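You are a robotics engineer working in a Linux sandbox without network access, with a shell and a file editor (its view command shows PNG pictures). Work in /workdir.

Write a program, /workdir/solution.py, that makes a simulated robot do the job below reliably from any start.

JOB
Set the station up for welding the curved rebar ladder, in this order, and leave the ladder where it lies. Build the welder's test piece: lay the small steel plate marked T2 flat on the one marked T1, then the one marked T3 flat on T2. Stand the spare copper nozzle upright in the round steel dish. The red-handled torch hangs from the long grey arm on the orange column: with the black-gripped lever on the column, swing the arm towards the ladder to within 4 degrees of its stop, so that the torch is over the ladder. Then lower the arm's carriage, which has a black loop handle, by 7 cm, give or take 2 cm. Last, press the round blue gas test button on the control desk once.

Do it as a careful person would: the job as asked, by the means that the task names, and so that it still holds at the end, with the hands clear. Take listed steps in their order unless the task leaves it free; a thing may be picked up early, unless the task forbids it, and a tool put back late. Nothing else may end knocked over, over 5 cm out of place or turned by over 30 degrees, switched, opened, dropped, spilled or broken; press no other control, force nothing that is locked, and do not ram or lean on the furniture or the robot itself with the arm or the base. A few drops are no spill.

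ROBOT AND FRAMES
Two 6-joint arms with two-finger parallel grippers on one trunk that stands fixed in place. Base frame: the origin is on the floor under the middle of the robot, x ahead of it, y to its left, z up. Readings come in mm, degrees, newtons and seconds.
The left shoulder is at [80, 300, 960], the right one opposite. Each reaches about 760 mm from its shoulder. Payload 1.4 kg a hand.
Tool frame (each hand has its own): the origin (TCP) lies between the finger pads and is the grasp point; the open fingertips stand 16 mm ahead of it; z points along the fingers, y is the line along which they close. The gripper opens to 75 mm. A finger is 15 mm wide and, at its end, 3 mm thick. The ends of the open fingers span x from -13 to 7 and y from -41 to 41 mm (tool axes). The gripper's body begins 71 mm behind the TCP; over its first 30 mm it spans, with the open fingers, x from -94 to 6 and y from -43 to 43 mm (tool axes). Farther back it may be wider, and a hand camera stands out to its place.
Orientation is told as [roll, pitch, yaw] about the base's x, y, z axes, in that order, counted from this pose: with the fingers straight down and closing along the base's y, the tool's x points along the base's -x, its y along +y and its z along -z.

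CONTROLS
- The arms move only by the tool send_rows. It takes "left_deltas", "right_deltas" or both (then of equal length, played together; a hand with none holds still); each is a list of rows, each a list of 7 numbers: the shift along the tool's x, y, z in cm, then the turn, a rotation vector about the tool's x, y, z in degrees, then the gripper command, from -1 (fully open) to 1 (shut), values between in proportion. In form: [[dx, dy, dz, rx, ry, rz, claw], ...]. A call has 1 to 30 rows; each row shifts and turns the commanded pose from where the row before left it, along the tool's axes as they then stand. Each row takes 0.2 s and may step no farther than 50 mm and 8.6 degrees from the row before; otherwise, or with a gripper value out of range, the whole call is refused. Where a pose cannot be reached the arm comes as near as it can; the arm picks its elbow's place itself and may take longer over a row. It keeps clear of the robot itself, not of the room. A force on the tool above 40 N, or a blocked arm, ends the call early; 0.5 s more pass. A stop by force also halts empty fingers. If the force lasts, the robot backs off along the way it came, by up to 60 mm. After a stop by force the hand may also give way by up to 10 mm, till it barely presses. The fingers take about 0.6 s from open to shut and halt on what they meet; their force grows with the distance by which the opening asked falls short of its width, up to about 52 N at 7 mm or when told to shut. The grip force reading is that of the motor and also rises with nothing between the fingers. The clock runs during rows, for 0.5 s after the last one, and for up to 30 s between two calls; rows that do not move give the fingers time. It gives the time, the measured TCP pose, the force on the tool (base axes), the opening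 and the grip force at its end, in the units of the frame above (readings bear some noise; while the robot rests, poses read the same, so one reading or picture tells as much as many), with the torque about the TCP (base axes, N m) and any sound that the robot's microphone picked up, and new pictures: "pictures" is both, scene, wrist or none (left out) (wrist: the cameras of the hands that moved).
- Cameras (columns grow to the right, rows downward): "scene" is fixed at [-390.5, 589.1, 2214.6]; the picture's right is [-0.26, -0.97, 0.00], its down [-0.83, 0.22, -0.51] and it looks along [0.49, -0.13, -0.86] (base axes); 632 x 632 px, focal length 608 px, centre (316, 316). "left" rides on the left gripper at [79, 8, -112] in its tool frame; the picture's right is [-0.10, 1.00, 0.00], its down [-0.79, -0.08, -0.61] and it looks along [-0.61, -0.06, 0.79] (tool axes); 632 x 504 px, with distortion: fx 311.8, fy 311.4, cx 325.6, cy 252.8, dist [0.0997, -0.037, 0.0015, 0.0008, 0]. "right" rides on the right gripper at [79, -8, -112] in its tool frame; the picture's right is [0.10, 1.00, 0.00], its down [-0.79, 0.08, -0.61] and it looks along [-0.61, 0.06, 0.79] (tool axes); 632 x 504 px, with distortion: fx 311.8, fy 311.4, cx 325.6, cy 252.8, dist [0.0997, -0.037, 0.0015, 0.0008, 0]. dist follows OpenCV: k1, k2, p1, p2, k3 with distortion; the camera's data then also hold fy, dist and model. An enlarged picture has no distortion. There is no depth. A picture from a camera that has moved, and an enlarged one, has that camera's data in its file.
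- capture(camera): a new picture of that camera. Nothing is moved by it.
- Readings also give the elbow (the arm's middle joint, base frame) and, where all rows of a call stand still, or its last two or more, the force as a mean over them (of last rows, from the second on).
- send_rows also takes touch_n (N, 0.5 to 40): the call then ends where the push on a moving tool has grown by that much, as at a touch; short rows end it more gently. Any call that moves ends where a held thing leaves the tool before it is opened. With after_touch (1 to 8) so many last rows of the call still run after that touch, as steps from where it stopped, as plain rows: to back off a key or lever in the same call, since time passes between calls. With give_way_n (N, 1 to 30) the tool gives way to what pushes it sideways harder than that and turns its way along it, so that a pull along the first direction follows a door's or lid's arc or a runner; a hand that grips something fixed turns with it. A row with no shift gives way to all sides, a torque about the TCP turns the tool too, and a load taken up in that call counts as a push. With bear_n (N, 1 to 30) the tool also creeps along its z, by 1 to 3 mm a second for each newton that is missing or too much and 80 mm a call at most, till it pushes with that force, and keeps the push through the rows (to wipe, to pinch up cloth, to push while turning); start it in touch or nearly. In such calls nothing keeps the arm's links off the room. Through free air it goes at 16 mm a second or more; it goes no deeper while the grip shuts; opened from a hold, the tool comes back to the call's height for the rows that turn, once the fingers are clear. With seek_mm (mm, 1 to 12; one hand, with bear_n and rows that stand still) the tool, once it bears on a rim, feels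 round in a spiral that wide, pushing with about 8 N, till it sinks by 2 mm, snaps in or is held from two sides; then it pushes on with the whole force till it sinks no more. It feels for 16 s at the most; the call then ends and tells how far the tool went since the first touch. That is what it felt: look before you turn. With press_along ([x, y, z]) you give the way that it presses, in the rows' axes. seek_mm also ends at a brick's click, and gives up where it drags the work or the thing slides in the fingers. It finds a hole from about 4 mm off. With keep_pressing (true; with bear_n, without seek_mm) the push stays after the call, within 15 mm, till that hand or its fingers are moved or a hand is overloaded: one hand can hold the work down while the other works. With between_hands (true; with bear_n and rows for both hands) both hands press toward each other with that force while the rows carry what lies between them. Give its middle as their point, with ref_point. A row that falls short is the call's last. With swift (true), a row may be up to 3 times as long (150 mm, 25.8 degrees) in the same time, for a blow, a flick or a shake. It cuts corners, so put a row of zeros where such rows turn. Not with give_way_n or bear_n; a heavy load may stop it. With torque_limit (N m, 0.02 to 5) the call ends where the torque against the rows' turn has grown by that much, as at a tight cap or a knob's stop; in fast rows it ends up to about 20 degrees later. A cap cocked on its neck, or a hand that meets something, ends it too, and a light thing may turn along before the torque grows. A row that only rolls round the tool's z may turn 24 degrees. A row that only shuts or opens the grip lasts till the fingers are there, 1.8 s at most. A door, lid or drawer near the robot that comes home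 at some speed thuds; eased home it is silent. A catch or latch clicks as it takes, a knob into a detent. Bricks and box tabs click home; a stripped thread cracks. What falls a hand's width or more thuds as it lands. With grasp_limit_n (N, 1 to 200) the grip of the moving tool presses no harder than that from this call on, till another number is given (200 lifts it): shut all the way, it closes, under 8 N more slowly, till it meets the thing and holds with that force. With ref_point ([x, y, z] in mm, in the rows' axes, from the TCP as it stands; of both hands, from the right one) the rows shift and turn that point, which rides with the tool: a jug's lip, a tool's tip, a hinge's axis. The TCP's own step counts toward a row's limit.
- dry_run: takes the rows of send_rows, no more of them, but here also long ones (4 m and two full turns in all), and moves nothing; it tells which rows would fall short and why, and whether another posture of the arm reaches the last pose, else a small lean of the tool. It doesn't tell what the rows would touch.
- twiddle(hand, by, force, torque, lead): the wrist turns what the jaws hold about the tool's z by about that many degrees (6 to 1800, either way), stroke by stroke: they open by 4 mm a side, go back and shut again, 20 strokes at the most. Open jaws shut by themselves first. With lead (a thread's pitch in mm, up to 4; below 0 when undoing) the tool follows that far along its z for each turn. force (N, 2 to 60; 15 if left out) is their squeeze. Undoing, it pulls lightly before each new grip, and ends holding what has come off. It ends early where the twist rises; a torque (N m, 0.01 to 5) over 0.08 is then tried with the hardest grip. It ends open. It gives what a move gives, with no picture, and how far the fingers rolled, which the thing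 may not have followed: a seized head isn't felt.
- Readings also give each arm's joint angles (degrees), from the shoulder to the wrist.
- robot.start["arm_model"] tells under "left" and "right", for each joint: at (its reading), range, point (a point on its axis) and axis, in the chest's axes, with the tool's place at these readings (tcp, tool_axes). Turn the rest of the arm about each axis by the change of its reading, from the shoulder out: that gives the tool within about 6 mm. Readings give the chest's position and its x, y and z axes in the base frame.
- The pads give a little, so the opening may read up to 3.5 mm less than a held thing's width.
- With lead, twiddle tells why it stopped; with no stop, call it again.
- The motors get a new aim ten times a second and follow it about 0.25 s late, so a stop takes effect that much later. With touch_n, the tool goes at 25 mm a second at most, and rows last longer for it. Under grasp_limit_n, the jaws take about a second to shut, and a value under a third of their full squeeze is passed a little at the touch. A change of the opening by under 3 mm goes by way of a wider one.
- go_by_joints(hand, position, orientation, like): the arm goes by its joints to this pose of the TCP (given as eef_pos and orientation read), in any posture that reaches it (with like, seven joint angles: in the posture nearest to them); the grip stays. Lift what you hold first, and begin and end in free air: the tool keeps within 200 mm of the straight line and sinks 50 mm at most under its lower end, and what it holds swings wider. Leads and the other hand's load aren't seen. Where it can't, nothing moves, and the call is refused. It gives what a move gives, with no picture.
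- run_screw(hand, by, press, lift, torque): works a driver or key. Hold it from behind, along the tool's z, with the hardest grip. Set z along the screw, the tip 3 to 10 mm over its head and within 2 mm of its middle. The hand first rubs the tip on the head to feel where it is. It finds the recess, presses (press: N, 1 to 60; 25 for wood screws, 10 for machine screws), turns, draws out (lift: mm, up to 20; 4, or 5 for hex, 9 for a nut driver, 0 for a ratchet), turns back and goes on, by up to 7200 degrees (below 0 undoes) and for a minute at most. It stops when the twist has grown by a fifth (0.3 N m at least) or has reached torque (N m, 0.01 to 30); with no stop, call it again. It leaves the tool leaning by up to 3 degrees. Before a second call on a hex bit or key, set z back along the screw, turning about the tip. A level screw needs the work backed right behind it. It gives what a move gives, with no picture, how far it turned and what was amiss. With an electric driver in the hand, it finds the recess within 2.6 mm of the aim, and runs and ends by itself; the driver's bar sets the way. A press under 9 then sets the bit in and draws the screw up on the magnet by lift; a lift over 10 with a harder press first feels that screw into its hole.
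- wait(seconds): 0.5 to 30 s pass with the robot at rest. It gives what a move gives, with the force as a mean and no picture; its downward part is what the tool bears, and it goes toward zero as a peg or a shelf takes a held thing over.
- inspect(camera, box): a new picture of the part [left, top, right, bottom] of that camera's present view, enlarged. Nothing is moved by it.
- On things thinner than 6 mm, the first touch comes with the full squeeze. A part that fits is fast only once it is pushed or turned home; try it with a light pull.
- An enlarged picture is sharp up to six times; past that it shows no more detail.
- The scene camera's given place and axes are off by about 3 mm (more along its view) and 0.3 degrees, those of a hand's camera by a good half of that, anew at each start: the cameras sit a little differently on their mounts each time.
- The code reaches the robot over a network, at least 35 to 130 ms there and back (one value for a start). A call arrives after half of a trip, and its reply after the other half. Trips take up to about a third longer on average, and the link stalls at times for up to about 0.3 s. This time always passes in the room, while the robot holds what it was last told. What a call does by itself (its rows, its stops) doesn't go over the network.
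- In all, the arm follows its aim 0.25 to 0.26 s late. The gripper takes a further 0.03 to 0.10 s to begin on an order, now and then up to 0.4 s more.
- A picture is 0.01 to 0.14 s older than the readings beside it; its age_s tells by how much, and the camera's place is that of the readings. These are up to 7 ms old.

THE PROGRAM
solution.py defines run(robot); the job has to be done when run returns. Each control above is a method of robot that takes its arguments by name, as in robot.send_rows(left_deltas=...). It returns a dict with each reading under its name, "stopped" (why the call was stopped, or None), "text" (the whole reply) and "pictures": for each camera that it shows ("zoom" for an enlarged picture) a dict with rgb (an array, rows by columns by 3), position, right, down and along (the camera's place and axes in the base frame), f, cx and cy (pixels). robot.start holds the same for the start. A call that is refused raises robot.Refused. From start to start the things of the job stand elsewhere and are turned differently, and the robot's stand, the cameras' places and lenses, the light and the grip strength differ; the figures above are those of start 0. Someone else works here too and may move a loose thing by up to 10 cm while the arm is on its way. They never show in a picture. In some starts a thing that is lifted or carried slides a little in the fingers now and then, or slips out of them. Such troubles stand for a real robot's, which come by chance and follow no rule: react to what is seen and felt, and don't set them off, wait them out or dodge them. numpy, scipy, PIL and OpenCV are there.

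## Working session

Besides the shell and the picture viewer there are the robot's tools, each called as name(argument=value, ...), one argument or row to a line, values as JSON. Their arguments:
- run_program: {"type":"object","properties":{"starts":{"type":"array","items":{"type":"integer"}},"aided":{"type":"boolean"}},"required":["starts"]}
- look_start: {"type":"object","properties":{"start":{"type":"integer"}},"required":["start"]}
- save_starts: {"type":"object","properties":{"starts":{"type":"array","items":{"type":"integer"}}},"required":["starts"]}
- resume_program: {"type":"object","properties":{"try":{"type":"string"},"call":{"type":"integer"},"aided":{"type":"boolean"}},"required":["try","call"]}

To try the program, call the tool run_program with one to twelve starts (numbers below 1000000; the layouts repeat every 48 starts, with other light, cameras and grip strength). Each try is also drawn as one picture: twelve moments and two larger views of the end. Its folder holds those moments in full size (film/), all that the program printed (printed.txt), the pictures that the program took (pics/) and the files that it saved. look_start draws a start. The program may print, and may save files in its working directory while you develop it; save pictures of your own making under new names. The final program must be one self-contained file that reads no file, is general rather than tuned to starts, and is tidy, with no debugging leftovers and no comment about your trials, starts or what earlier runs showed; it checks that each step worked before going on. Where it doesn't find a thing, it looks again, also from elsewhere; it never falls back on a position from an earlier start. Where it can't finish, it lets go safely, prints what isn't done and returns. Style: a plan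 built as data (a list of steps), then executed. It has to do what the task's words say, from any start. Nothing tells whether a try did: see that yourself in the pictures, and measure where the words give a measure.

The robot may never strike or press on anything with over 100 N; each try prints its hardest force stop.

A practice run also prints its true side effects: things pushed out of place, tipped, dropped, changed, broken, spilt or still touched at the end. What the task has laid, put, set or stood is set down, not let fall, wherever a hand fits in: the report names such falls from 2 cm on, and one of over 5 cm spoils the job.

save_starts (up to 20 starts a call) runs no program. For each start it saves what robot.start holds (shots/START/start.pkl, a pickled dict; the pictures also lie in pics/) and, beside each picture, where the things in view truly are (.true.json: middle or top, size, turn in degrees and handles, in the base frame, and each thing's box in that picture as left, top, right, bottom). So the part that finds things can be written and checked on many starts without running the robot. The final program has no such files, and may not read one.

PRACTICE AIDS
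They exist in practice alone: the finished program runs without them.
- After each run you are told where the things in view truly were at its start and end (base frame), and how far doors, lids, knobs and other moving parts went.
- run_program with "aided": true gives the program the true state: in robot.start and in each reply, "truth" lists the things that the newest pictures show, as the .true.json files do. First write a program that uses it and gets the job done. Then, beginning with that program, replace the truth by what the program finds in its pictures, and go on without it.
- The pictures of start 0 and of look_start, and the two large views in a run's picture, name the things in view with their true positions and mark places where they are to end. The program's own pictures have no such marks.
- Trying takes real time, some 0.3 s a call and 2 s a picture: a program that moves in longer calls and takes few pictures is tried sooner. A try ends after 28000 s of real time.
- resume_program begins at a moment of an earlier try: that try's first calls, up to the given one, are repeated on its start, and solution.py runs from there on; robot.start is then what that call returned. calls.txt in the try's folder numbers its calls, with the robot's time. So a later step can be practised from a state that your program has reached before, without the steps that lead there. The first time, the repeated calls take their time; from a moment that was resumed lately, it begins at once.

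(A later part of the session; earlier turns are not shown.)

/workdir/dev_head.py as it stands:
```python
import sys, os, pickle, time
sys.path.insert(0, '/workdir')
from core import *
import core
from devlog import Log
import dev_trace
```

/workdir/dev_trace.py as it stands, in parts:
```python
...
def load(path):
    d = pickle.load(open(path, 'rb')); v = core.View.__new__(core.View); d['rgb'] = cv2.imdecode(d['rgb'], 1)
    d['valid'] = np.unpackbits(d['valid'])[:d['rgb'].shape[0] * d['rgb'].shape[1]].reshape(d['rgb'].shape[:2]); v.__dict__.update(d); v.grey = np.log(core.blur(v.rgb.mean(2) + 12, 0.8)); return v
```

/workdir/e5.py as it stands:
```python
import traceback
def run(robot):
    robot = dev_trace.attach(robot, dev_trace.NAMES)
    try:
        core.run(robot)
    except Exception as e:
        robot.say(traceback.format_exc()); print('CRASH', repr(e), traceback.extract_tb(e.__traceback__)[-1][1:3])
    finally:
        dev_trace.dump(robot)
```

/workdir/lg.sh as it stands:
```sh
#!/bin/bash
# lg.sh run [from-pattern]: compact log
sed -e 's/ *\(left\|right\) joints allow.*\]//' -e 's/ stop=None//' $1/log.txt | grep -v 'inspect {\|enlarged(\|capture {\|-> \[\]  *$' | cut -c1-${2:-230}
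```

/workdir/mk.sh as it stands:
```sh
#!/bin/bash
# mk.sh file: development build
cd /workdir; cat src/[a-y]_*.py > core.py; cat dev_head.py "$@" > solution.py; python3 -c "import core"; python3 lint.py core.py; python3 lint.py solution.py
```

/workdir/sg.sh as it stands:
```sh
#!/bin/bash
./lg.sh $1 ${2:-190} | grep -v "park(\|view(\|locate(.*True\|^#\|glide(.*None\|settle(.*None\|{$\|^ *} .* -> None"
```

View /workdir/v/m.png

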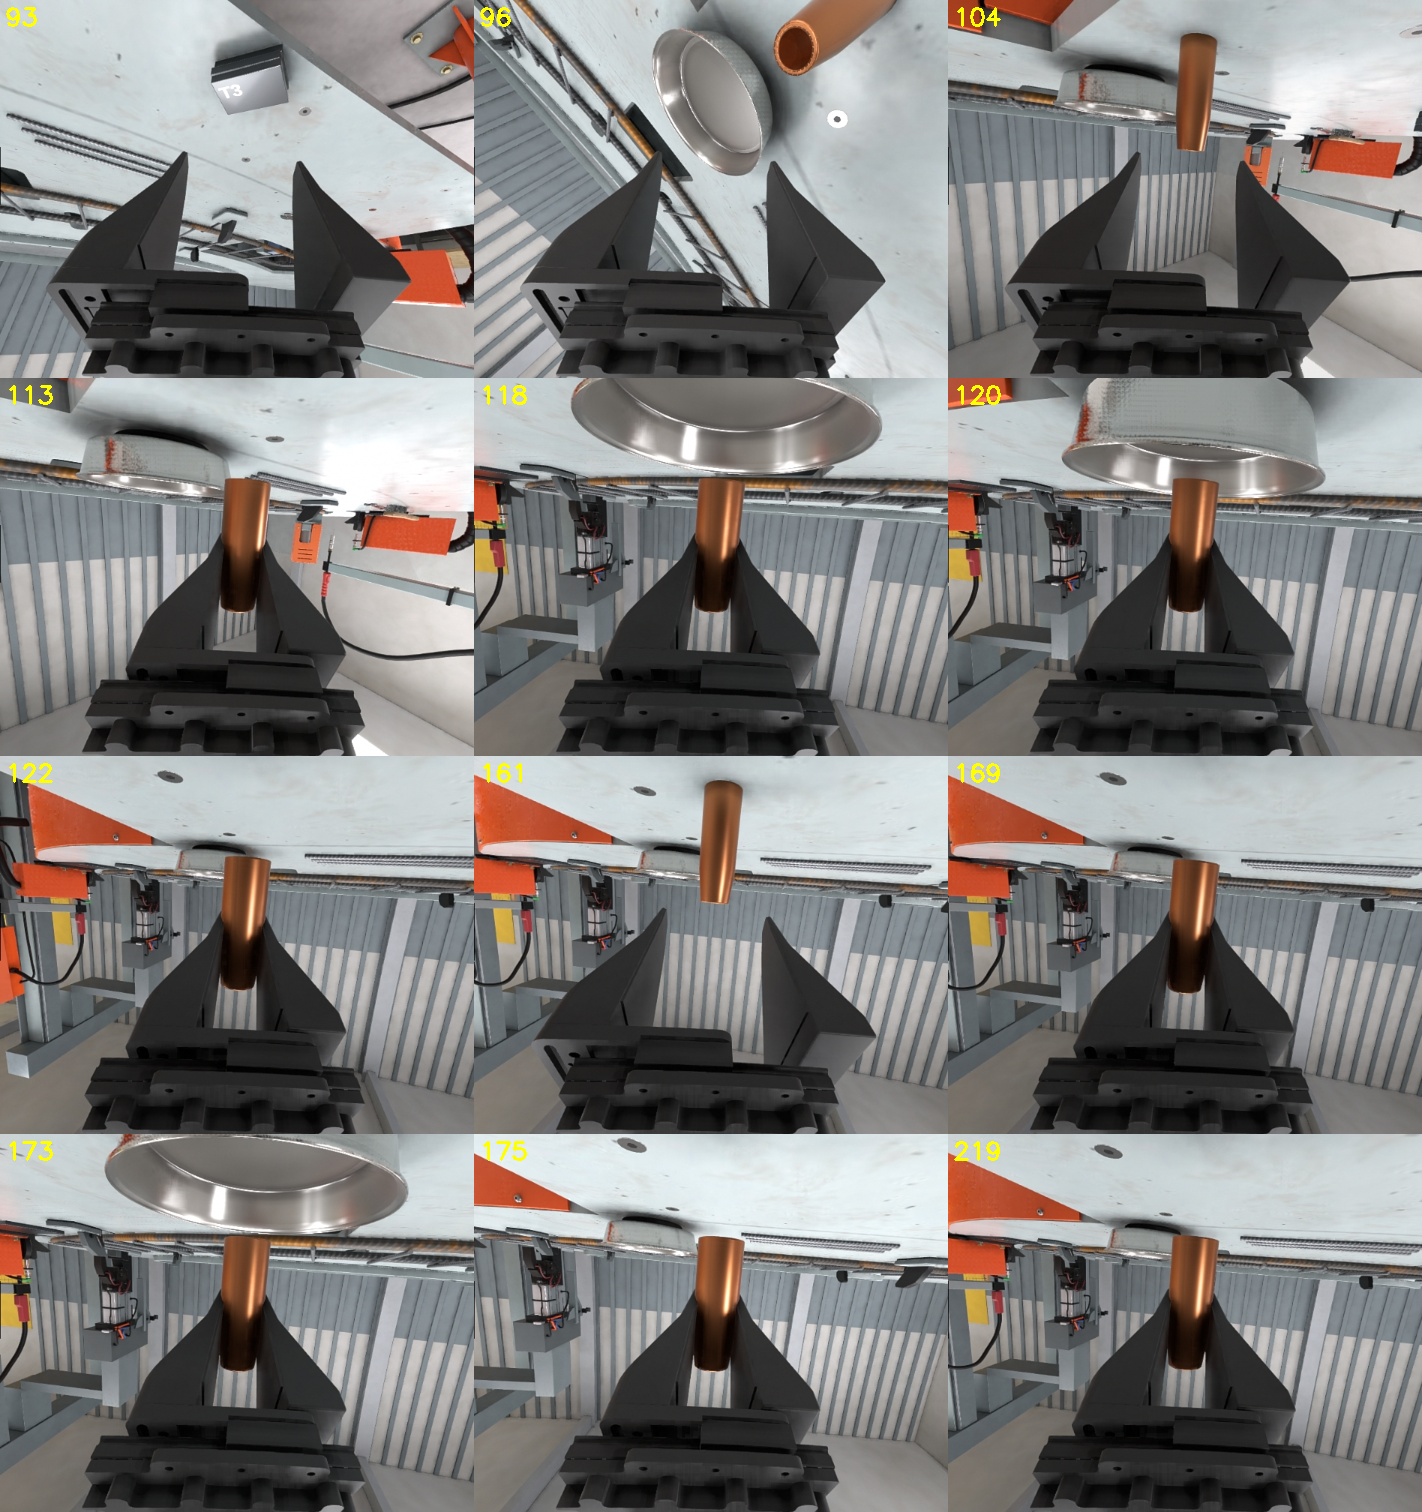

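```bash
cd /workdir && ./mk.sh e5.py
```

```text
(no output)
```

run_program(
  starts=[103,102],
  aided=true,
)

```text
start 103: the program ran to its end; ended at 627 s after 300 calls; force stops 0; side effects: none; picture: runs/034_start103/film.png
truly, at the start (base frame, mm): steel test coupon middle [563.0, 137.0, 905.0], turned -162.0 degrees; steel test coupon middle [492.0, -71.0, 905.0], turned -40.0 degrees; steel test coupon middle [507.0, -192.0, 905.0], turned -166.0 degrees; copper gas nozzle middle [603.0, -472.0, 936.0], turned 61.0 degrees; steel parts dish middle [746.0, -453.0, 921.0], turned 140.0 degrees; torch swing lever middle [423.0, 902.0, 1192.0], turned to 25.0 degrees (shut 0.0, open 32.0); torch lift carriage middle [429.0, 859.0, 1257.0], slid to 90.0 (shut -8.0, open 100.0); gas test button middle [168.0, 675.0, 930.0], slid to -0.0 (shut 0.0, open 5.0); curved rebar ladder middle [1445.0, -345.0, 913.0], turned 180.0 degrees; ribbed cross bar middle [745.0, -187.0, 904.0], turned -88.0 degrees; wire brush middle [755.0, 410.0, 920.0], turned -87.0 degrees; weld button middle [260.0, 675.0, 930.0], slid to -0.0 (shut 0.0, open 5.0); ribbed cross bar middle [775.0, -175.0, 904.0], turned -89.0 degrees; spanner middle [815.0, 340.0, 904.0], turned -96.0 degrees; ribbed cross bar middle [805.0, -163.0, 904.0], turned -91.0 degrees
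truly, at the end (base frame, mm): steel test coupon middle [492.0, -71.0, 905.0], turned -40.0 degrees; steel test coupon middle [496.0, -71.0, 925.0], turned 140.0 degrees; copper gas nozzle middle [742.0, -447.0, 951.0], turned 22.0 degrees; steel parts dish middle [746.0, -453.0, 921.0], turned 140.0 degrees; torch swing lever middle [420.0, 903.0, 1192.0], turned to 0.0 degrees (shut 0.0, open 32.0); torch lift carriage middle [407.0, 861.0, 1188.0], slid to 20.8 (shut -8.0, open 100.0); gas test button middle [168.0, 675.0, 930.0], slid to -0.0 (shut 0.0, open 5.0); curved rebar ladder middle [1445.0, -345.0, 913.0], turned 180.0 degrees; weld button middle [260.0, 675.0, 930.0], slid to -0.0 (shut 0.0, open 5.0); pusher valve knob middle [260.0, 765.0, 938.0], turned to 0.0 degrees (shut 0.0, open 76.0); bend button middle [76.0, 675.0, 930.0], slid to -0.0 (shut 0.0, open 5.0); clamp valve knob middle [168.0, 765.0, 938.0], turned to 0.0 degrees (shut 0.0, open 76.0); current dial middle [76.0, 765.0, 941.0], turned to 0.0 degrees (shut 0.0, open 240.0); return button middle [-16.0, 675.0, 930.0], slid to -0.0 (shut 0.0, open 5.0); torch arm middle [486.0, 802.0, 1273.0], slid to 100.0 (shut 0.0, open 220.0); welder switch middle [-16.0, 765.0, 938.0], turned to 0.0 degrees (shut 0.0, open 76.0)
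truly, parts that move: torch swing lever turns from 0 (shut) to 32 (open) degrees: 25 at the start, -0 to 25 on the way, 0 at the end; torch lift carriage slides from -8 (shut) to 100 (open) mm: 90 at the start, 20.8 to 90 on the way, 20.8 at the end; gas test button slides from 0 (shut) to 5 (open) mm: -0 at the start, -0 to 5 on the way, -0 at the end; weld button slides from 0 (shut) to 5 (open) mm: -0 at the start, -0 to -0 on the way, -0 at the end; pusher valve knob turns from 0 (shut) to 76 (open) degrees: 0 at the start, 0 to 0 on the way, 0 at the end; bend button slides from 0 (shut) to 5 (open) mm: -0 at the start, -0 to -0 on the way, -0 at the end; clamp valve knob turns from 0 (shut) to 76 (open) degrees: 0 at the start, 0 to 0 on the way, 0 at the end; current dial turns from 0 (shut) to 240 (open) degrees: 0 at the start, 0 to 0 on the way, 0 at the end
lay plate T3 on T2: the right arm was stopped: out of reach
stand the nozzle in the dish: nozzle cannot be brought onto dish
stand the nozzle in the dish: nozzle cannot be brought onto dish

start 102: the program ran to its end; ended at 632 s after 306 calls; force stops 0; side effects: none; picture: runs/034_start102/film.png
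truly, at the start (base frame, mm): steel test coupon middle [665.0, 115.0, 905.0], turned 170.0 degrees; steel test coupon middle [502.0, -44.0, 905.0], turned 144.0 degrees; steel test coupon middle [599.0, -8.0, 905.0], turned 7.0 degrees; copper gas nozzle middle [716.0, -419.0, 936.0], turned -172.0 degrees; steel parts dish middle [586.0, -221.0, 921.0], turned 99.0 degrees; torch swing lever middle [273.0, 952.0, 1192.0], turned to 25.0 degrees (shut 0.0, open 32.0); torch lift carriage middle [279.0, 909.0, 1257.0], slid to 90.0 (shut -8.0, open 100.0); gas test button middle [18.0, 725.0, 930.0], slid to -0.0 (shut 0.0, open 5.0); curved rebar ladder middle [1295.0, -295.0, 913.0], turned 180.0 degrees; wire brush middle [605.0, 460.0, 920.0], turned -87.0 degrees; spanner middle [665.0, 390.0, 904.0], turned -96.0 degrees
truly, at the end (base frame, mm): steel test coupon middle [482.0, -73.0, 915.0], turned 150.0 degrees; steel test coupon middle [479.0, -71.0, 905.0], turned 150.0 degrees; steel test coupon middle [479.0, -70.0, 925.0], turned -30.0 degrees; copper gas nozzle middle [590.0, -223.0, 951.0], turned -150.0 degrees; steel parts dish middle [586.0, -221.0, 921.0], turned 99.0 degrees; torch swing lever middle [270.0, 953.0, 1192.0], turned to 0.0 degrees (shut 0.0, open 32.0); torch lift carriage middle [257.0, 911.0, 1192.0], slid to 24.3 (shut -8.0, open 100.0); gas test button middle [18.0, 725.0, 930.0], slid to -0.0 (shut 0.0, open 5.0); curved rebar ladder middle [1295.0, -295.0, 913.0], turned 180.0 degrees; weld button middle [110.0, 725.0, 930.0], slid to -0.0 (shut 0.0, open 5.0); wire brush middle [605.0, 460.0, 920.0], turned -87.0 degrees; pusher valve knob middle [110.0, 815.0, 938.0], turned to 0.0 degrees (shut 0.0, open 76.0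); torch arm middle [336.0, 852.0, 1276.0], slid to 100.0 (shut 0.0, open 220.0); spanner middle [665.0, 390.0, 904.0], turned -96.0 degrees; clamp valve knob middle [18.0, 815.0, 938.0], turned to 0.0 degrees (shut 0.0, open 76.0)
truly, parts that move: torch swing lever turns from 0 (shut) to 32 (open) degrees: 25 at the start, -0 to 25 on the way, 0 at the end; torch lift carriage slides from -8 (shut) to 100 (open) mm: 90 at the start, 24.3 to 90 on the way, 24.3 at the end; gas test button slides from 0 (shut) to 5 (open) mm: -0 at the start, -0 to 5 on the way, -0 at the end; weld button slides from 0 (shut) to 5 (open) mm: -0 at the start, -0 to -0 on the way, -0 at the end; pusher valve knob turns from 0 (shut) to 76 (open) degrees: 0 at the start, 0 to 0 on the way, 0 at the end; clamp valve knob turns from 0 (shut) to 76 (open) degrees: 0 at the start, 0 to 0 on the way, 0 at the end; near outer centring finger slides from 0 (shut) to 170 (open) mm: 0 at the start, 0 to 0 on the way, 0 at the end; bend button slides from 0 (shut) to 5 (open) mm: -0 at the start, -0 to -0 on the way, -0 at the end
lay plate T2 on T1: the left arm was stopped: stopped in row 2 (left hand): the held thing left the tool; the commanded pose is now the measured one
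lay plate T2 on T1: T2 cannot be brought onto T1
lay plate T3 on T2: the right arm was stopped: out of reach
```

```bash
cd /workdir && ./sg.sh runs/034_start102 200 | sed -n 1,75p
```

```text
 take_note( [T1 T2 T3 nozzle dish] [view5 [433.3,-391.4,900.0] 150] [view6 [433.0,-161.4,900.0] 150] [view7 [432.8,68.6,900.0] 150] [view8 [432.5,298.6,900.0] 150] [view9 [432.2,528.6,900.0] 150] [vie
} survey -> [T1 nozzle T3 dish T2]  [6s]
 plan_move( T2 arr(180, 4, 4) arr(180,) ) -> Move(3 left open=66.0 lean=44 at=[2.0, 0.0, 2.0] spot=None)  [6s]
  take_note( [T1] [view19 [503.0,-53.6,900.0] 150] ) -> [T1] T1<503.5 -53.3 900.0 y144 t0.0> 
 } find -> left  
  take_note( [T2] [view21 [666.1,106.0,900.0] 150] ) -> [T2] T2<666.3 106.1 900.0 y170 t0.0> 
 } find -> left  
 plan_move( T2 arr(180, 4, 4) arr(180,) ) -> Move(3 left open=66.0 lean=48 at=[3.0, 0.0, 1.0] spot=None)  [6s]
    fit view25 <666.3 106.1 900.0 y-10 t0.0> -> Fit(<667.3 106.0 899.6 y-10 t0.0> sup=1.00 shown=1.00) moved [1.0,0.1,-0.4,0.0,0.0,0.0]
  home_in( left view25 T2 ) -> True  
    fit view37 <656.4 108.6 945.6 y170 t132.5> -> Fit(<656.8 109.8 942.8 y170 t134.6> sup=0.46 shown=0.51) moved [2.0,1.2,2.0,0.0,2.1,0.0]
  check_hold( view37 ) -> None Load(T2 [8.8,0.0,14.2,-0.0,-132.0,-0.0]) 
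  best_goal( arr(180, 4, 4) arr(180,) ) -> <503.5 -53.3 910.0 y-36 t0.0>  
  carry( <503.5 -53.3 910.0 y-36 t0.0> ) RAISED Trouble('the left arm was stopped: stopped in row 2 (left hand): the held thing left the tool; the commanded pose is now the measured one')
 deliver( T1 ) RAISED Trouble('the left arm was stopped: stopped in row 2 (left hand): the held thing left the tool; the commanded pose is now the measured one')
put_on( T2 T1 ) RAISED Trouble('the left arm was stopped: stopped in row 2 (left hand): the held thing left the tool; the commanded pose is now the measured one')
  take_note( [T2] [view44 [664.1,103.9,900.0] 150] ) -> [T2] T2<655.7 109.5 900.0 y169 t0.0> 
 } find -> left  [3s]
 plan_move( T2 arr(180, 4, 4) arr(180,) ) -> Move(3 left open=66.0 lean=44 at=[2.0, 0.0, 2.0] spot=None)  [6s]
  take_note( [T1] [view46 [503.5,-53.3,900.0] 150] ) -> [T1] T1<503.6 -53.2 900.0 y144 t0.0> 
 } find -> left  
  take_note( [T2] [view48 [655.7,109.5,900.0] 150] ) -> [T2] T2<655.6 109.9 900.0 y169 t0.0> 
 } find -> left  [2s]
 plan_move( T2 arr(180, 4, 4) arr(180,) ) -> Move(3 left open=66.0 lean=44 at=[2.0, 0.0, 2.0] spot=None)  [6s]
    fit view51 <655.6 109.9 900.0 y-11 t0.0> -> Fit(<656.7 109.3 899.6 y-11 t0.0> sup=1.00 shown=1.00) moved [1.2,-0.5,-0.4,0.0,0.0,-0.1]
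  home_in( left view51 T2 ) -> True  
    fit view62 <647.4 110.9 945.4 y169 t136.8> -> Fit(<646.9 111.2 947.1 y169 t136.1> sup=0.94 shown=0.53) moved [-0.8,0.2,-1.6,-0.0,-0.7,0.0]
  check_hold( view62 ) -> None Load(T2 [10.0,0.0,15.7,-0.0,-136.0,-0.0]) 
  best_goal( arr(180, 4, 4) arr(180,) ) -> <503.6 -53.2 910.0 y-36 t0.0>  
     fit view66 <498.2 -47.8 957.9 y144 t136.2> -> Fit(<498.2 -47.6 958.9 y144 t136.4> sup=0.94 shown=0.54) moved [-0.6,0.2,-0.8,-0.0,0.1,-0.0]
   check_hold( view66 ) -> None Load(T2 [10.0,0.0,15.7,-0.0,-136.0,-0.0]) 
  } carry -> view66  
    fit view66 <503.6 -53.2 900.0 y144 t0.0> -> Fit(<504.6 -48.3 899.0 y142 t0.0> sup=0.15 shown=0.78) moved [2.1,-4.6,-1.0,0.0,0.0,-1.6]
  home_in( left view66 T1 ) -> False  
 deliver( T1 ) RAISED Trouble('T2 cannot be brought onto T1')
put_on( T2 T1 ) RAISED Trouble('T2 cannot be brought onto T1')
  best_goal( arr(480, 4, 4) arr(480,) ) -> <339.1 -211.5 900.0 y-60 t0.0>  
     fit view70 <334.8 -203.6 946.4 y120 t136.4> -> Fit(<335.0 -203.5 947.3 y120 t136.5> sup=0.98 shown=0.54) moved [-0.7,0.2,-0.6,-0.0,0.1,-0.0]
   check_hold( view70 ) -> None Load(T2 [10.0,0.0,15.7,-0.0,-136.0,-0.0]) 
  } carry -> view70  
  } set_down -> True  
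  take_note( [T1] [view86 [503.6,-53.2,900.0] 150] ) -> [T1] T1<480.3 -81.0 900.0 y150 t0.0> 
 } find -> right  [3s]
  take_note( [T2] [view88 [339.1,-211.5,900.0] 150] ) -> [T2] T2<340.5 -212.9 900.0 y120 t0.0> 
 } find -> right  
 plan_move( T2 arr(180, 4, 4) arr(180,) ) -> Move(2 left open=66.0 lean=35 at=[0.0, 0.0, 2.0] spot=None)  [7s]
  take_note( [T1] [view92 [480.3,-81.0,900.0] 150] ) -> [T1] T1<480.1 -81.1 900.0 y149 t0.0> 
 } find -> left  
  take_note( [T2] [view96 [340.5,-212.9,900.0] 150] ) -> [T2] T2<340.5 -212.9 900.0 y120 t0.0> 
 } find -> right  
 plan_move( T2 arr(180, 4, 4) arr(180,) ) -> Move(2 left open=66.0 lean=35 at=[0.0, 0.0, 2.0] spot=None)  [7s]
    fit view102 <340.5 -212.9 900.0 y-60 t0.0> -> Fit(<340.2 -213.3 899.6 y-60 t0.0> sup=0.98 shown=1.00) moved [0.2,-0.4,-0.4,0.0,0.0,-0.2]
  home_in( left view102 T2 ) -> True  
    fit view111 <336.7 -208.7 950.3 y119 t145.0> -> Fit(<336.9 -208.8 952.0 y119 t144.8> sup=0.98 shown=0.59) moved [-1.1,0.1,-1.3,0.0,-0.2,-0.0]
  check_hold( view111 ) -> None Load(T2 [8.7,0.0,16.5,-0.0,-144.9,-0.0]) 
  best_goal( arr(180, 4, 4) arr(180,) ) -> <480.1 -81.1 910.0 y-31 t0.0>  
     fit view113 <472.9 -77.3 960.8 y149 t145.3> -> Fit(<472.6 -77.0 960.4 y149 t142.4> sup=0.84 shown=0.63) moved [0.6,0.1,0.1,-0.0,-2.8,-0.0]
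   check_hold( view113 ) -> None Load(T2 [8.7,0.0,16.5,-0.0,-144.9,-0.0]) 
  } carry -> view113  
    fit view113 <480.1 -81.1 900.0 y149 t0.0> -> Fit(<480.9 -80.8 899.2 y150 t0.0> sup=1.00 shown=0.64) moved [-0.5,-0.7,-0.8,0.0,0.0,0.2]
  home_in( left view113 T1 ) -> True  
  best_goal( arr(180, 4, 4) arr(180,) ) -> <480.9 -80.8 910.0 y-30 t0.0>  
  } set_down -> True  
  take_note( [T2] [view122 [480.9,-80.8,910.0] 150] ) -> [T2] T2<482.8 -82.5 910.0 y150 t0.0> 
 } find -> left  
 plan_move( T3 arr(180, 4, 4) arr(180,) ) -> Move(6 right open=66.0 lean=44 at=[2.0, 0.0, 2.0] spot=None)  [7s]
  take_note( [T2] [view126 [482.8,-82.5,910.0] 150] ) -> [T2] T2<482.8 -82.9 910.0 y150 t0.0> 
 } find -> right  
  take_note( [T3] [view128 [600.1,-17.6,900.0] 150] ) -> [T3] T3<600.4 -23.5 900.0 y15 t0.0> 
 } find -> right  
 plan_move( T3 arr(180, 4, 4) arr(180,) ) -> Move(5 right open=66.0 lean=40 at=[-6.0, 0.0, 2.0] spot=None)  [6s]
    fit view132 <600.4 -23.5 900.0 y15 t0.0> -> Fit(<601.1 -23.6 899.7 y15 t0.0> sup=0.99 shown=1.00) moved [0.7,-0.3,-0.3,0.0,0.0,-0.1]
  home_in( right view132 T3 ) -> True  
    fit view148 <586.8 -27.1 948.7 y-165 t139.9> -> Fit(<585.6 -27.3 950.4 y-165 t138.5> sup=0.89 shown=0.47) moved [-0.2,0.1,-2.1,-0.0,-1.4,-0.0]
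  check_hold( view148 ) -> None Load(T3 [3.4,0.0,20.3,-0.0,-139.8,-0.0]) 
```

```bash
cd /workdir && ./sg.sh runs/034_start103 200 | awk '/plan_move\( nozzle/{f=1} f' | head -90; grep -h "out of reach, appr" runs/034*/log.txt | cut -c1-330
```

```text
 plan_move( nozzle arr(612, 4, 4) arr(612,) ) -> Move(9 right open=60 lean=65 at=[8.0, 0.0, 38.0] spot=None)  
  take_note( [dish] [view79 [743.5,-454.0,900.0] 150] ) -> [dish] dish<742.8 -452.6 900.0 y0 t0.0> 
 } find -> right  
  take_note( [nozzle] [view81 [600.4,-471.5,900.0] 150] ) -> [nozzle] nozzle<598.5 -472.8 900.0 y0 t0.0> 
 } find -> right  
 plan_move( nozzle arr(612, 4, 4) arr(612,) ) -> Move(8 right open=60 lean=65 at=[8.0, 0.0, 27.0] spot=None)  
    fit view85 <598.5 -472.8 900.0 y40 t0.0> -> Fit(<598.9 -473.1 900.2 y40 t0.0> sup=0.85 shown=1.00) moved [0.1,-0.5,0.2,0.0,0.0,-0.0]
  home_in( right view85 nozzle ) -> True  
    fit view92 <588.7 -484.0 988.6 y-140 t115.4> -> Fit(<589.4 -483.8 988.6 y-140 t116.2> sup=0.93 shown=0.44) moved [-0.3,-0.3,0.5,-0.0,0.8,0.0]
    fit view92 <588.7 -484.0 988.6 y-140 t115.4> -> Fit(<589.4 -483.8 988.6 y-140 t116.2> sup=0.93 shown=0.44) moved [-0.3,-0.3,0.5,-0.0,0.8,0.0]
  check_hold( view92 ) -> None Load(nozzle [35.0,0.0,20.5,-0.0,-115.0,-0.0]) 
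  best_goal( arr(612, 4, 4) arr(612,) ) -> <742.8 -452.6 914.0 y-10 t0.0>  
    locate( right view94 ) -> False  
    locate( right view94 ) -> False  
     fit view94 <726.5 -449.7 1003.5 y170 t115.5> -> Fit(<726.8 -449.8 1003.2 y170 t115.9> sup=0.81 shown=0.44) moved [0.2,-0.1,0.3,-0.0,0.5,-0.0]
     fit view94 <726.5 -449.7 1003.5 y170 t115.5> -> Fit(<726.8 -449.8 1003.2 y170 t115.9> sup=0.81 shown=0.44) moved [0.2,-0.1,0.3,-0.0,0.5,-0.0]
   check_hold( view94 ) -> None Load(nozzle [35.0,0.0,20.5,-0.0,-115.0,-0.0]) 
  } carry -> view94  
    fit view94 <742.8 -452.6 900.0 y0 t0.0> -> Fit(<747.9 -455.1 900.0 y0 t0.0> sup=0.45 shown=0.93) moved [5.2,-2.5,0.0,0.0,0.0,0.0]
  home_in( right view94 dish ) -> False  
 deliver( dish ) RAISED Trouble('nozzle cannot be brought onto dish')
put_on( nozzle dish ) RAISED Trouble('nozzle cannot be brought onto dish')
  best_goal( arr(1440, 4, 4) arr(1440,) ) -> <480.9 -349.0 900.0 y-15 t0.0>  
     fit view96 <464.8 -346.0 987.9 y165 t116.0> -> Fit(<465.3 -346.3 987.8 y165 t116.9> sup=0.74 shown=0.44) moved [-0.1,-0.2,0.5,0.0,0.9,0.0]
     fit view96 <464.8 -346.0 987.9 y165 t116.0> -> Fit(<465.3 -346.3 987.8 y165 t116.9> sup=0.74 shown=0.44) moved [-0.1,-0.2,0.5,0.0,0.9,0.0]
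   check_hold( view96 ) -> None Load(nozzle [35.0,0.0,20.5,-0.0,-115.0,-0.0]) 
  } carry -> view96  
  } set_down -> True  
  take_note( [dish] [view111 [742.8,-452.6,900.0] 150] ) -> [dish] dish<739.6 -453.4 900.0 y0 t0.0> 
 } find -> right  
  take_note( [nozzle] [view114 [480.9,-349.0,900.0] 150] ) -> [nozzle] nozzle<484.5 -348.7 900.0 y0 t0.0> 
 } find -> right  
 plan_move( nozzle arr(612, 4, 4) arr(612,) ) -> Move(4 right open=60 lean=65 at=[8.0, 0.0, 27.0] spot=None)  
  take_note( [dish] [view119 [739.6,-453.4,900.0] 150] ) -> [dish] dish<740.2 -455.1 900.0 y0 t0.0> 
 } find -> right  
  take_note( [nozzle] [view122 [484.5,-348.7,900.0] 150] ) -> [nozzle] nozzle<484.7 -348.6 900.0 y0 t0.0> 
 } find -> right  
 plan_move( nozzle arr(612, 4, 4) arr(612,) ) -> Move(4 right open=60 lean=65 at=[8.0, 0.0, 27.0] spot=None)  
    fit view126 <484.7 -348.6 900.0 y-10 t0.0> -> Fit(<486.0 -349.3 899.7 y-10 t0.0> sup=0.68 shown=1.00) moved [1.4,-0.5,-0.3,0.0,0.0,-0.0]
  home_in( right view126 nozzle ) -> True  
    fit view137 <471.5 -346.1 989.1 y170 t115.4> -> Fit(<470.7 -346.1 989.1 y170 t116.1> sup=0.65 shown=0.45) moved [0.3,-0.1,-0.7,-0.0,0.7,0.0]
    fit view137 <471.5 -346.1 989.1 y170 t115.4> -> Fit(<470.7 -346.1 989.1 y170 t116.1> sup=0.65 shown=0.45) moved [0.3,-0.1,-0.7,-0.0,0.7,0.0]
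    fit view137 <470.6 -346.0 984.0 y-10 t85.4> -> Fit(<467.1 -345.8 985.3 y-10 t85.8> sup=0.68 shown=0.45) moved [-1.6,-0.5,-3.3,-0.0,0.4,-0.0]
    fit view137 <470.6 -346.0 985.7 y170 t95.4> -> Fit(<468.4 -346.1 987.0 y170 t95.8> sup=0.70 shown=0.44) moved [-1.1,-0.5,-2.2,0.0,0.3,0.0]
    fit view137 <470.9 -346.0 987.5 y170 t105.4> -> Fit(<470.4 -346.3 987.9 y170 t105.7> sup=0.74 shown=0.44) moved [-0.3,-0.4,-0.6,0.0,0.3,0.0]
    fit view137 <471.5 -346.1 989.1 y170 t115.4> -> Fit(<470.7 -346.1 989.1 y170 t116.1> sup=0.65 shown=0.45) moved [0.3,-0.1,-0.7,-0.0,0.7,0.0]
    fit view137 <472.4 -346.3 990.6 y170 t125.4> -> Fit(<468.8 -345.7 989.6 y170 t125.2> sup=0.86 shown=0.44) moved [2.9,0.0,-2.4,-0.0,-0.2,-0.0]
    fit view137 <473.5 -346.5 991.9 y170 t135.4> -> Fit(<473.9 -346.5 990.3 y170 t135.0> sup=0.74 shown=0.42) moved [0.8,0.0,1.4,0.0,-0.5,0.0]
    fit view137 <474.8 -346.7 993.0 y170 t145.4> -> Fit(<476.7 -347.1 990.5 y170 t145.0> sup=0.54 shown=0.42) moved [-0.2,-0.0,3.2,-0.0,-0.5,-0.0]
    fit view137 <475.5 -346.8 975.3 y-10 t85.4> -> Fit(<474.0 -347.3 977.1 y-10 t85.4> sup=0.61 shown=0.53) moved [-1.9,-0.7,-1.3,-0.0,-0.0,0.0]
    fit view137 <474.0 -346.6 976.3 y170 t95.4> -> Fit(<472.2 -346.8 980.5 y170 t95.2> sup=0.53 shown=0.52) moved [-4.0,-0.5,-2.0,0.0,-0.2,0.0]
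    fit view137 <472.6 -346.3 977.6 y170 t105.4> -> Fit(<471.4 -346.5 978.4 y170 t105.6> sup=0.44 shown=0.53) moved [-0.4,-0.4,-1.3,0.0,0.2,0.0]
    fit view137 <471.5 -346.1 979.1 y170 t115.4> -> Fit(<471.0 -346.2 983.9 y170 t115.7> sup=0.46 shown=0.48) moved [-4.2,-0.1,-2.5,0.0,0.3,0.0]
    fit view137 <470.7 -346.0 980.7 y170 t125.4> -> Fit(<470.1 -345.8 984.0 y170 t125.5> sup=0.79 shown=0.49) moved [-2.4,0.1,-2.4,-0.0,0.1,-0.0]
    fit view137 <470.1 -345.9 982.5 y170 t135.4> -> Fit(<472.9 -346.3 984.9 y170 t135.0> sup=0.68 shown=0.49) moved [-3.6,0.0,0.3,0.0,-0.4,-0.0]
    fit view137 <469.9 -345.8 984.4 y170 t145.4> -> Fit(<471.3 -346.1 985.7 y170 t144.7> sup=0.44 shown=0.48) moved [-2.0,0.1,-0.2,-0.0,-0.8,0.0]
    fit view137 <480.4 -347.7 966.7 y-10 t85.4> -> Fit(<477.7 -347.8 964.1 y-10 t85.7> sup=0.43 shown=0.68) moved [2.3,-0.5,-2.9,-0.0,0.3,-0.0]
    fit view137 <477.3 -347.2 967.0 y170 t95.4> -> Fit(<476.1 -347.5 965.2 y170 t95.5> sup=0.40 shown=0.68) moved [1.9,-0.5,-1.0,0.0,0.1,0.0]
    fit view137 <474.3 -346.6 967.8 y170 t105.4> -> Fit(<473.1 -346.8 967.4 y170 t105.5> sup=0.42 shown=0.63) moved [0.7,-0.3,-1.0,0.0,0.1,0.0]
    fit view137 <471.5 -346.1 969.1 y170 t115.4> -> Fit(<468.8 -345.6 968.4 y170 t115.6> sup=0.44 shown=0.63) moved [1.8,0.1,-2.2,-0.0,0.2,0.0]
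    fit view137 <468.9 -345.7 970.9 y170 t125.4> -> Fit(<468.1 -345.5 969.5 y170 t125.5> sup=0.49 shown=0.63) moved [1.7,0.1,0.1,-0.0,0.1,-0.0]
    fit view137 <466.7 -345.3 973.1 y170 t135.4> -> Fit(<467.6 -345.4 971.5 y170 t135.4> sup=0.45 shown=0.65) moved [0.5,0.0,1.7,0.0,-0.0,-0.0]
    fit view137 <465.0 -345.0 975.7 y170 t145.4> -> Fit(<467.3 -345.4 974.3 y170 t145.1> sup=0.31 shown=0.61) moved [-1.2,0.0,2.5,-0.0,-0.3,0.0]
    fit view137 <485.3 -348.6 958.0 y-10 t85.4> -> Fit(<482.8 -348.9 960.1 y-10 t85.5> sup=0.39 shown=0.74) moved [-2.3,-0.8,-2.2,0.0,0.1,0.0]
    fit view137 <480.7 -347.7 957.6 y170 t95.4> -> Fit(<478.9 -348.0 959.7 y170 t95.3> sup=0.35 shown=0.74) moved [-2.0,-0.6,-1.9,0.0,-0.2,0.0]
    fit view137 <476.0 -346.9 957.9 y170 t105.4> -> Fit(<474.1 -346.9 960.1 y170 t105.5> sup=0.38 shown=0.73) moved [-1.6,-0.3,-2.5,0.0,0.1,0.0]
    fit view137 <471.5 -346.1 959.1 y170 t115.4> -> Fit(<468.1 -345.5 959.9 y170 t115.4> sup=0.31 shown=0.73) moved [0.7,0.1,-3.4,-0.0,-0.0,0.0]
    fit view137 <467.2 -345.4 961.1 y170 t125.4> -> Fit(<466.3 -345.2 960.6 y170 t125.4> sup=0.37 shown=0.73) moved [0.9,0.0,-0.5,0.0,-0.0,-0.0]
    fit view137 <463.4 -344.7 963.7 y170 t135.4> -> Fit(<464.4 -344.9 962.6 y170 t135.5> sup=0.33 shown=0.73) moved [0.1,0.0,1.6,0.0,0.1,-0.0]
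    fit view137 <460.0 -344.1 967.1 y170 t145.4> -> Fit(<462.4 -344.6 966.2 y170 t145.3> sup=0.27 shown=0.71) moved [-1.5,-0.1,2.1,-0.0,-0.1,-0.0]
    fit view137 <490.3 -349.4 949.4 y-10 t85.4> -> Fit(<491.4 -351.0 951.1 y-10 t85.5> sup=0.26 shown=0.84) moved [-1.7,-1.4,1.6,0.0,0.0,-0.0]
    fit view137 <484.1 -348.3 948.2 y170 t95.4> -> Fit(<482.5 -348.8 948.9 y170 t95.3> sup=0.27 shown=0.84) moved [-0.6,-0.7,-1.5,0.0,-0.1,0.0]
    fit view137 <477.7 -347.2 948.1 y170 t105.4> -> Fit(<475.4 -347.1 950.7 y170 t105.2> sup=0.19 shown=0.84) moved [-1.9,-0.3,-3.0,-0.0,-0.3,0.0]
    fit view137 <471.5 -346.1 949.1 y170 t115.4> -> Fit(<469.6 -345.9 951.6 y170 t115.3> sup=0.17 shown=0.79) moved [-1.4,-0.1,-2.8,0.0,-0.1,0.0]
    fit view137 <465.5 -345.1 951.2 y170 t125.4> -> Fit(<465.0 -345.1 954.3 y170 t125.3> sup=0.31 shown=0.79) moved [-2.2,-0.1,-2.2,0.0,-0.2,-0.0]
    fit view137 <460.0 -344.1 954.3 y170 t135.4> -> Fit(<460.5 -344.2 957.6 y170 t135.1> sup=0.26 shown=0.76) moved [-2.7,-0.0,-2.0,0.0,-0.3,0.0]
    fit view137 <455.1 -343.3 958.4 y170 t145.4> -> Fit(<456.1 -343.5 961.0 y170 t145.0> sup=0.24 shown=0.76) moved [-2.3,-0.1,-1.6,0.0,-0.4,-0.0]
  check_hold( view137 ) -> None Load(nozzle [39.2,0.0,11.8,0.0,-105.2,-0.0]) 
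  best_goal( arr(612, 4, 4) arr(612,) ) -> <735.0 -454.2 915.6 y-10 t8.0>  
    locate( right view139 ) -> False  
    locate( right view139 ) -> False  
     fit view139 <726.9 -453.3 1007.6 y170 t113.4> -> Fit(<726.5 -453.4 1007.7 y170 t113.1> sup=0.89 shown=0.44) moved [0.1,-0.2,-0.4,-0.0,-0.3,0.0]
     fit view139 <726.9 -453.3 1007.6 y170 t113.4> -> Fit(<726.5 -453.4 1007.7 y170 t113.1> sup=0.89 shown=0.44) moved [0.1,-0.2,-0.4,-0.0,-0.3,0.0]
   check_hold( view139 ) -> None Load(nozzle [39.2,0.0,11.8,0.0,-105.2,-0.0]) 
  } carry -> view139  
    fit view139 <740.2 -455.1 900.0 y0 t0.0> -> Fit(<742.4 -455.6 900.0 y0 t0.0> sup=0.42 shown=0.78) moved [2.3,-0.5,0.0,0.0,0.0,0.0]
  home_in( right view139 dish ) -> False  
 deliver( dish ) RAISED Trouble('nozzle cannot be brought onto dish')
put_on( nozzle dish ) RAISED Trouble('nozzle cannot be brought onto dish')
  best_goal( arr(1440, 4, 4) arr(1440,) ) -> <480.9 -349.0 900.0 y-0 t0.0>  
#157 t=331.8 right rows=2 pos=[472.9, -70.6, 935.2] F=[-0.5, 0.4, 0.1] w=66.1 g=0.0 stop=None  right hand out of reach, approached as far as the arm can: row 1 (row 1: the arm can't take that pose from this posture; short by 0.0 mm and 3.0 degrees) | right joints allow a turn about the tool's z of: [50.0, -190.0]
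#69 t=132.2 right rows=2 pos=[494.1, -74.4, 934.2] F=[0.3, 0.7, 0.1] w=65.8 g=0.1 stop=None  right hand out of reach, approached as far as the arm can: row 1 (row 1: the arm can't take that pose from this posture; short by 0.0 mm and 4.0 degrees) | right joints allow a turn about the tool's z of: [40.0, -200.0]
```

```bash
cd /workdir && python3 - <<'EOF'
import pickle, numpy as np
np.set_printoptions(precision=1, suppress=True, linewidth=200)
for run,n in (('034_start103',69),('034_start102',157),('032_start29',64)):
    J=pickle.load(open(f'runs/{run}/joints.pkl','rb'))
    print(run)
    for j in J:
        if n-6<=j[0]<=n+3: print(j[0],j[1],'led',j[2],'joints',j[4],'d',j[4]-j[2],j[5],j[6],j[7])
EOF
grep -n "^#6[5-9] \|^#70 " runs/034_start103/log.txt | cut -c1-140; cat t26.py
```

```text
034_start103
63 right led [ 36.4  43.5  55.4  69.  132.   71.8] joints [ 36.6  43.9  54.5  70.5 130.5  71.9] d [ 0.2  0.4 -0.9  1.5 -1.5  0.1] 44.0 1.0 3
64 right led [ 36.3  43.7  55.8  69.4 132.7  72.1] joints [ 36.5  43.9  56.5  69.6 131.1  71.8] d [ 0.2  0.2  0.7  0.2 -1.6 -0.3] 44.0 1.0 1
65 right led [ 36.3  43.   55.3  69.6 132.8  72.2] joints [ 36.4  43.8  56.3  69.7 131.   71.8] d [ 0.1  0.8  1.   0.1 -1.8 -0.4] 44.0 1.0 1
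66 right led [ 36.5  42.7  54.9  69.6 132.9  72.3] joints [ 36.4  43.8  56.   69.7 131.4  71.8] d [-0.1  1.1  1.1  0.1 -1.5 -0.5] 44.0 1.0 1
67 right led [ 36.5  42.3  59.   65.8 132.9  72.3] joints [ 36.5  43.7  58.1  67.2 131.4  71.8] d [ 0.   1.4 -0.9  1.4 -1.5 -0.5] 44.0 1.0 4
68 right led [ 36.3  42.7  57.2  66.7 133.   71.6] joints [ 36.4  43.8  57.4  67.8 131.4  71.8] d [ 0.1  1.1  0.2  1.1 -1.6  0.2] 44.0 1.0 1
70 right led [ 36.5  44.   57.5  68.  130.8  71.8] joints [ 36.5  44.   57.5  68.  130.8  71.8] d [0. 0. 0. 0. 0. 0.] 65.8 -0.76 0
71 right led [ 36.5  44.   57.5  68.  130.8  71.8] joints [ 36.5  44.   57.5  68.  130.8  71.8] d [0. 0. 0. 0. 0. 0.] 65.8 -0.76 1
72 right led [ 36.5  44.   57.5  68.  130.8  71.8] joints [ 36.5  44.   57.5  68.  130.8  71.8] d [0. 0. 0. 0. 0. 0.] 75.0 -1.0 0
034_start102
152 right led [ 36.4  34.3  67.8  58.7 126.7  60.8] joints [ 36.8  35.5  68.   60.2 125.5  61.6] d [ 0.4  1.2  0.2  1.5 -1.2  0.8] 44.1 1.0 3
153 right led [ 36.3  34.7  68.   58.7 127.4  60.8] joints [ 36.7  35.5  68.2  59.9 125.5  61.5] d [ 0.4  0.8  0.2  1.2 -1.9  0.7] 44.1 1.0 1
154 right led [ 36.4  34.7  68.1  58.8 127.6  60.8] joints [ 36.7  35.6  68.1  60.5 125.6  61.5] d [ 0.3  0.9 -0.   1.7 -2.   0.7] 44.1 1.0 1
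155 right led [ 36.4  34.8  71.2  55.6 127.6  60.8] joints [ 36.7  35.5  70.6  57.5 125.6  61.5] d [ 0.3  0.7 -0.6  1.9 -2.   0.7] 44.1 1.0 4
156 right led [ 36.3  34.6  69.5  56.9 126.8  60.8] joints [ 36.7  35.6  69.9  58.3 125.4  61.5] d [ 0.4  1.   0.4  1.4 -1.4  0.7] 44.1 1.0 1
158 right led [ 36.8  35.8  70.1  58.7 124.9  61.5] joints [ 36.8  35.8  70.1  58.7 124.9  61.5] d [0. 0. 0. 0. 0. 0.] 66.1 -0.76 0
159 right led [ 36.8  35.8  70.1  58.7 124.9  61.5] joints [ 36.8  35.8  70.1  58.7 124.9  61.5] d [0. 0. 0. 0. 0. 0.] 66.1 -0.76 1
160 right led [ 36.8  35.8  70.1  58.7 124.9  61.5] joints [ 36.8  35.8  70.1  58.7 124.9  61.5] d [0. 0. 0. 0. 0. 0.] 74.9 -1.0 0
032_start29
58 right led [ 43.7  53.6  38.5  48.7 100.7  13.1] joints [ 43.7  53.8  38.6  50.8 100.9  13.7] d [-0.   0.2  0.1  2.1  0.2  0.6] 44.4 1.0 3
59 right led [ 44.1  53.9  38.1  48.3 100.6  12.9] joints [ 43.9  54.9  37.7  51.  100.4  13.2] d [-0.2  1.  -0.4  2.7 -0.2  0.3] 44.4 1.0 1
60 right led [ 44.1  53.5  37.8  48.1 101.   13.3] joints [ 43.9  55.   37.4  50.8 100.6  13.4] d [-0.2  1.5 -0.4  2.7 -0.4  0.1] 44.4 1.0 1
61 right led [ 44.   53.2  37.9  48.1 101.3  13.4] joints [ 43.9  54.8  37.5  50.5 100.6  13.4] d [-0.1  1.6 -0.4  2.4 -0.7 -0. ] 44.4 1.0 1
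62 right led [ 44.   51.8  43.4  44.  101.3  13.4] joints [ 43.9  53.   42.9  45.8 100.7  13.4] d [-0.1  1.2 -0.5  1.8 -0.6 -0. ] 44.4 1.0 4
63 right led [ 44.1  51.7  41.7  44.2 101.2  13.5] joints [ 44.   53.3  42.1  46.4 100.8  13.5] d [-0.1  1.6  0.4  2.2 -0.4  0. ] 44.4 1.0 1
65 right led [ 43.9  53.4  42.2  47.2 100.7  13.4] joints [ 43.9  53.4  42.2  47.2 100.7  13.4] d [0. 0. 0. 0. 0. 0.] 66.2 -0.76 0
66 right led [ 43.9  53.4  42.2  47.2 100.7  13.4] joints [ 43.9  53.4  42.2  47.2 100.7  13.4] d [0. 0. 0. 0. 0. 0.] 66.2 -0.76 1
67 right led [ 43.9  53.4  42.2  47.2 100.7  13.4] joints [ 43.8  53.3  42.3  47.2 100.7  13.4] d [-0.1 -0.1  0.1  0.   0.   0. ] 75.1 -1.0 0
195:#65 t=127.3 right rows=1 pos=[493.0, -77.2, 940.4] F=[-2.9, -2.6, -4.0] w=44.0 g=57.6 stop=None  right joints allow a turn about the too
196:#66 t=128.2 right rows=1 pos=[494.5, -76.9, 942.7] F=[-3.2, -3.1, -4.7] w=44.0 g=57.9 stop=None  right joints allow a turn about the too
198:#67 t=129.6 right rows=4 pos=[495.9, -75.7, 934.8] F=[7.1, 6.6, 1.7] w=44.0 g=57.8 stop=None  right joints allow a turn about the tool's
200:#68 t=130.4 right rows=1 pos=[496.8, -75.6, 937.2] F=[-4.9, -4.5, -4.3] w=44.0 g=58.1 stop=None  right joints allow a turn about the too
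201:#69 t=132.2 right rows=2 pos=[494.1, -74.4, 934.2] F=[0.3, 0.7, 0.1] w=65.8 g=0.1 stop=None  right hand out of reach, approached as far 
202:#70 go_by_joints {'hand': 'right', 'position': [494.1, -74.4, 934.2], 'orientation': [-2.1, -41.9, -38.4], 'like': [36.5, 44.0, 0.0, 57.
"""truth of the held thing at every check_hold"""
import dev_trace, core, re, sys, numpy as np
from core import *
for run in sys.argv[1:]:
    print(run)
    lines=open(f'{run}/log.txt').read().split('\n')
    last=None
    for i,l in enumerate(lines):
        m=re.search(r'fit view(\d+) <(\S+) (\S+) (\S+) .*-> (Fit.*?\)) moved (\S+)',l)
        if m and (last is None or last[0]!=m[1]): last=(m[1],np.array([float(m[k]) for k in (2,3,4)]),m[5][m[5].index('sup'):],m[6])
        m=re.search(r'check_hold\( view(\d+) \) (.*)',l)
        if m:
            v=dev_trace.load(f'{run}/views/{m[1]}.pkl')
            eye=v.eye
            ts=[t for t in (v.truth or []) if 'coupon' in t['name'] or 'nozzle' in t['name']]
            ts.sort(key=lambda t:length(np.array(t['centre'])-eye))
            t=ts[0] if ts else {}
            print(' ',m[1],m[2][:70],'|',t.get('name','')[:8],t.get('centre'),'tilt',t.get('tilt'),'|',last[1].round() if last and last[0]==m[1] else '',last[2:] if last and last[0]==m[1] else '')
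```

```bash
cd /workdir && cat sv.py; python3 sv.py runs/034_start103 94 139 137 79; grep -h -B1 "home_in(.* dish" runs/02[6-9]*/log.txt runs/03*/log.txt | grep fit | sed 's/.*Fit(.*> //' | sort | head -70 | tr '\n' ';' | sed 's/,0.0,0.0,0.0,0.0//g'
```

```text
"""sv.py run n1 n2 ...: montage of saved views with their fits drawn."""
import sys, cv2, numpy as np, core, dev_trace
run = sys.argv[1]; ims = []
for n in sys.argv[2:]:
    v = dev_trace.load(f'{run}/views/{n}.pkl'); im = v.rgb.copy()
    edge = cv2.morphologyEx(v.valid, cv2.MORPH_GRADIENT, np.ones((2, 2))) > 0; im[edge] = (0, 120, 255)
    for samples, before, after in getattr(v, 'fits', []):
        for pose, c in ((before, (255, 255, 0)), (after, (255, 0, 0))):
            for p in v.project(core.apply(pose, samples[:, :3])):
                if 0 <= p[0] < im.shape[1] - 1 and 0 <= p[1] < im.shape[0] - 1: im[int(round(p[1])), int(round(p[0]))] = c
    im = cv2.resize(im, (632, 504)) if im.shape[:2] != (504, 632) else im
    cv2.putText(im, n, (5, 20), 0, 0.7, (255, 255, 0), 2); ims.append(im)
while len(ims) % 2: ims.append(np.zeros_like(ims[0]))
cv2.imwrite('v/m.png', np.vstack([np.hstack(ims[i:i + 2]) for i in range(0, len(ims), 2)])[..., ::-1])
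sup=0.11 shown=0.66) moved [3.5,0.2];sup=0.25 shown=0.72) moved [6.1,-3.2];sup=0.42 shown=0.78) moved [2.3,-0.5];sup=0.45 shown=0.93) moved [5.2,-2.5];sup=0.55 shown=0.84) moved [1.4,-0.2];sup=0.63 shown=0.71) moved [3.2,1.3];sup=0.69 shown=0.80) moved [0.1,1.4];sup=0.73 shown=0.70) moved [0.6,0.8];sup=0.73 shown=0.84) moved [1.5,1.4];sup=0.75 shown=0.66) moved [0.6,0.8];sup=0.75 shown=0.71) moved [-1.7,-1.2];sup=0.77 shown=0.70) moved [0.9,0.0];sup=0.78 shown=0.68) moved [1.1,-0.5];sup=0.80 shown=0.68) moved [0.1,-1.6];sup=0.80 shown=0.69) moved [-0.5,-0.5];sup=0.81 shown=0.71) moved [3.6,-5.9];sup=0.82 shown=0.69) moved [0.7,1.3];sup=0.82 shown=0.71) moved [-0.1,0.6];sup=0.83 shown=0.60) moved [-0.9,0.6];sup=0.84 shown=0.62) moved [-0.8,0.8];sup=0.85 shown=0.68) moved [0.2,-1.2];sup=0.85 shown=0.68) moved [1.7,-0.9];sup=0.86 shown=0.71) moved [-1.8,0.6];sup=0.87 shown=0.65) moved [-1.0,0.2];sup=0.87 shown=0.68) moved [-0.3,1.2];sup=0.87 shown=0.78) moved [-2.0,0.8];sup=0.88 shown=0.64) moved [-0.5,1.0];sup=0.88 shown=0.71) moved [0.6,-0.1];sup=0.90 shown=0.62) moved [0.2,1.0];sup=0.91 shown=0.68) moved [1.7,0.1];sup=0.91 shown=0.69) moved [1.0,-0.1];sup=0.92 shown=0.64) moved [-1.7,0.0];sup=0.92 shown=0.78) moved [-1.0,1.5];sup=0.94 shown=0.68) moved [1.3,-0.1];sup=0.98 shown=0.70) moved [-0.3,-0.2];
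```

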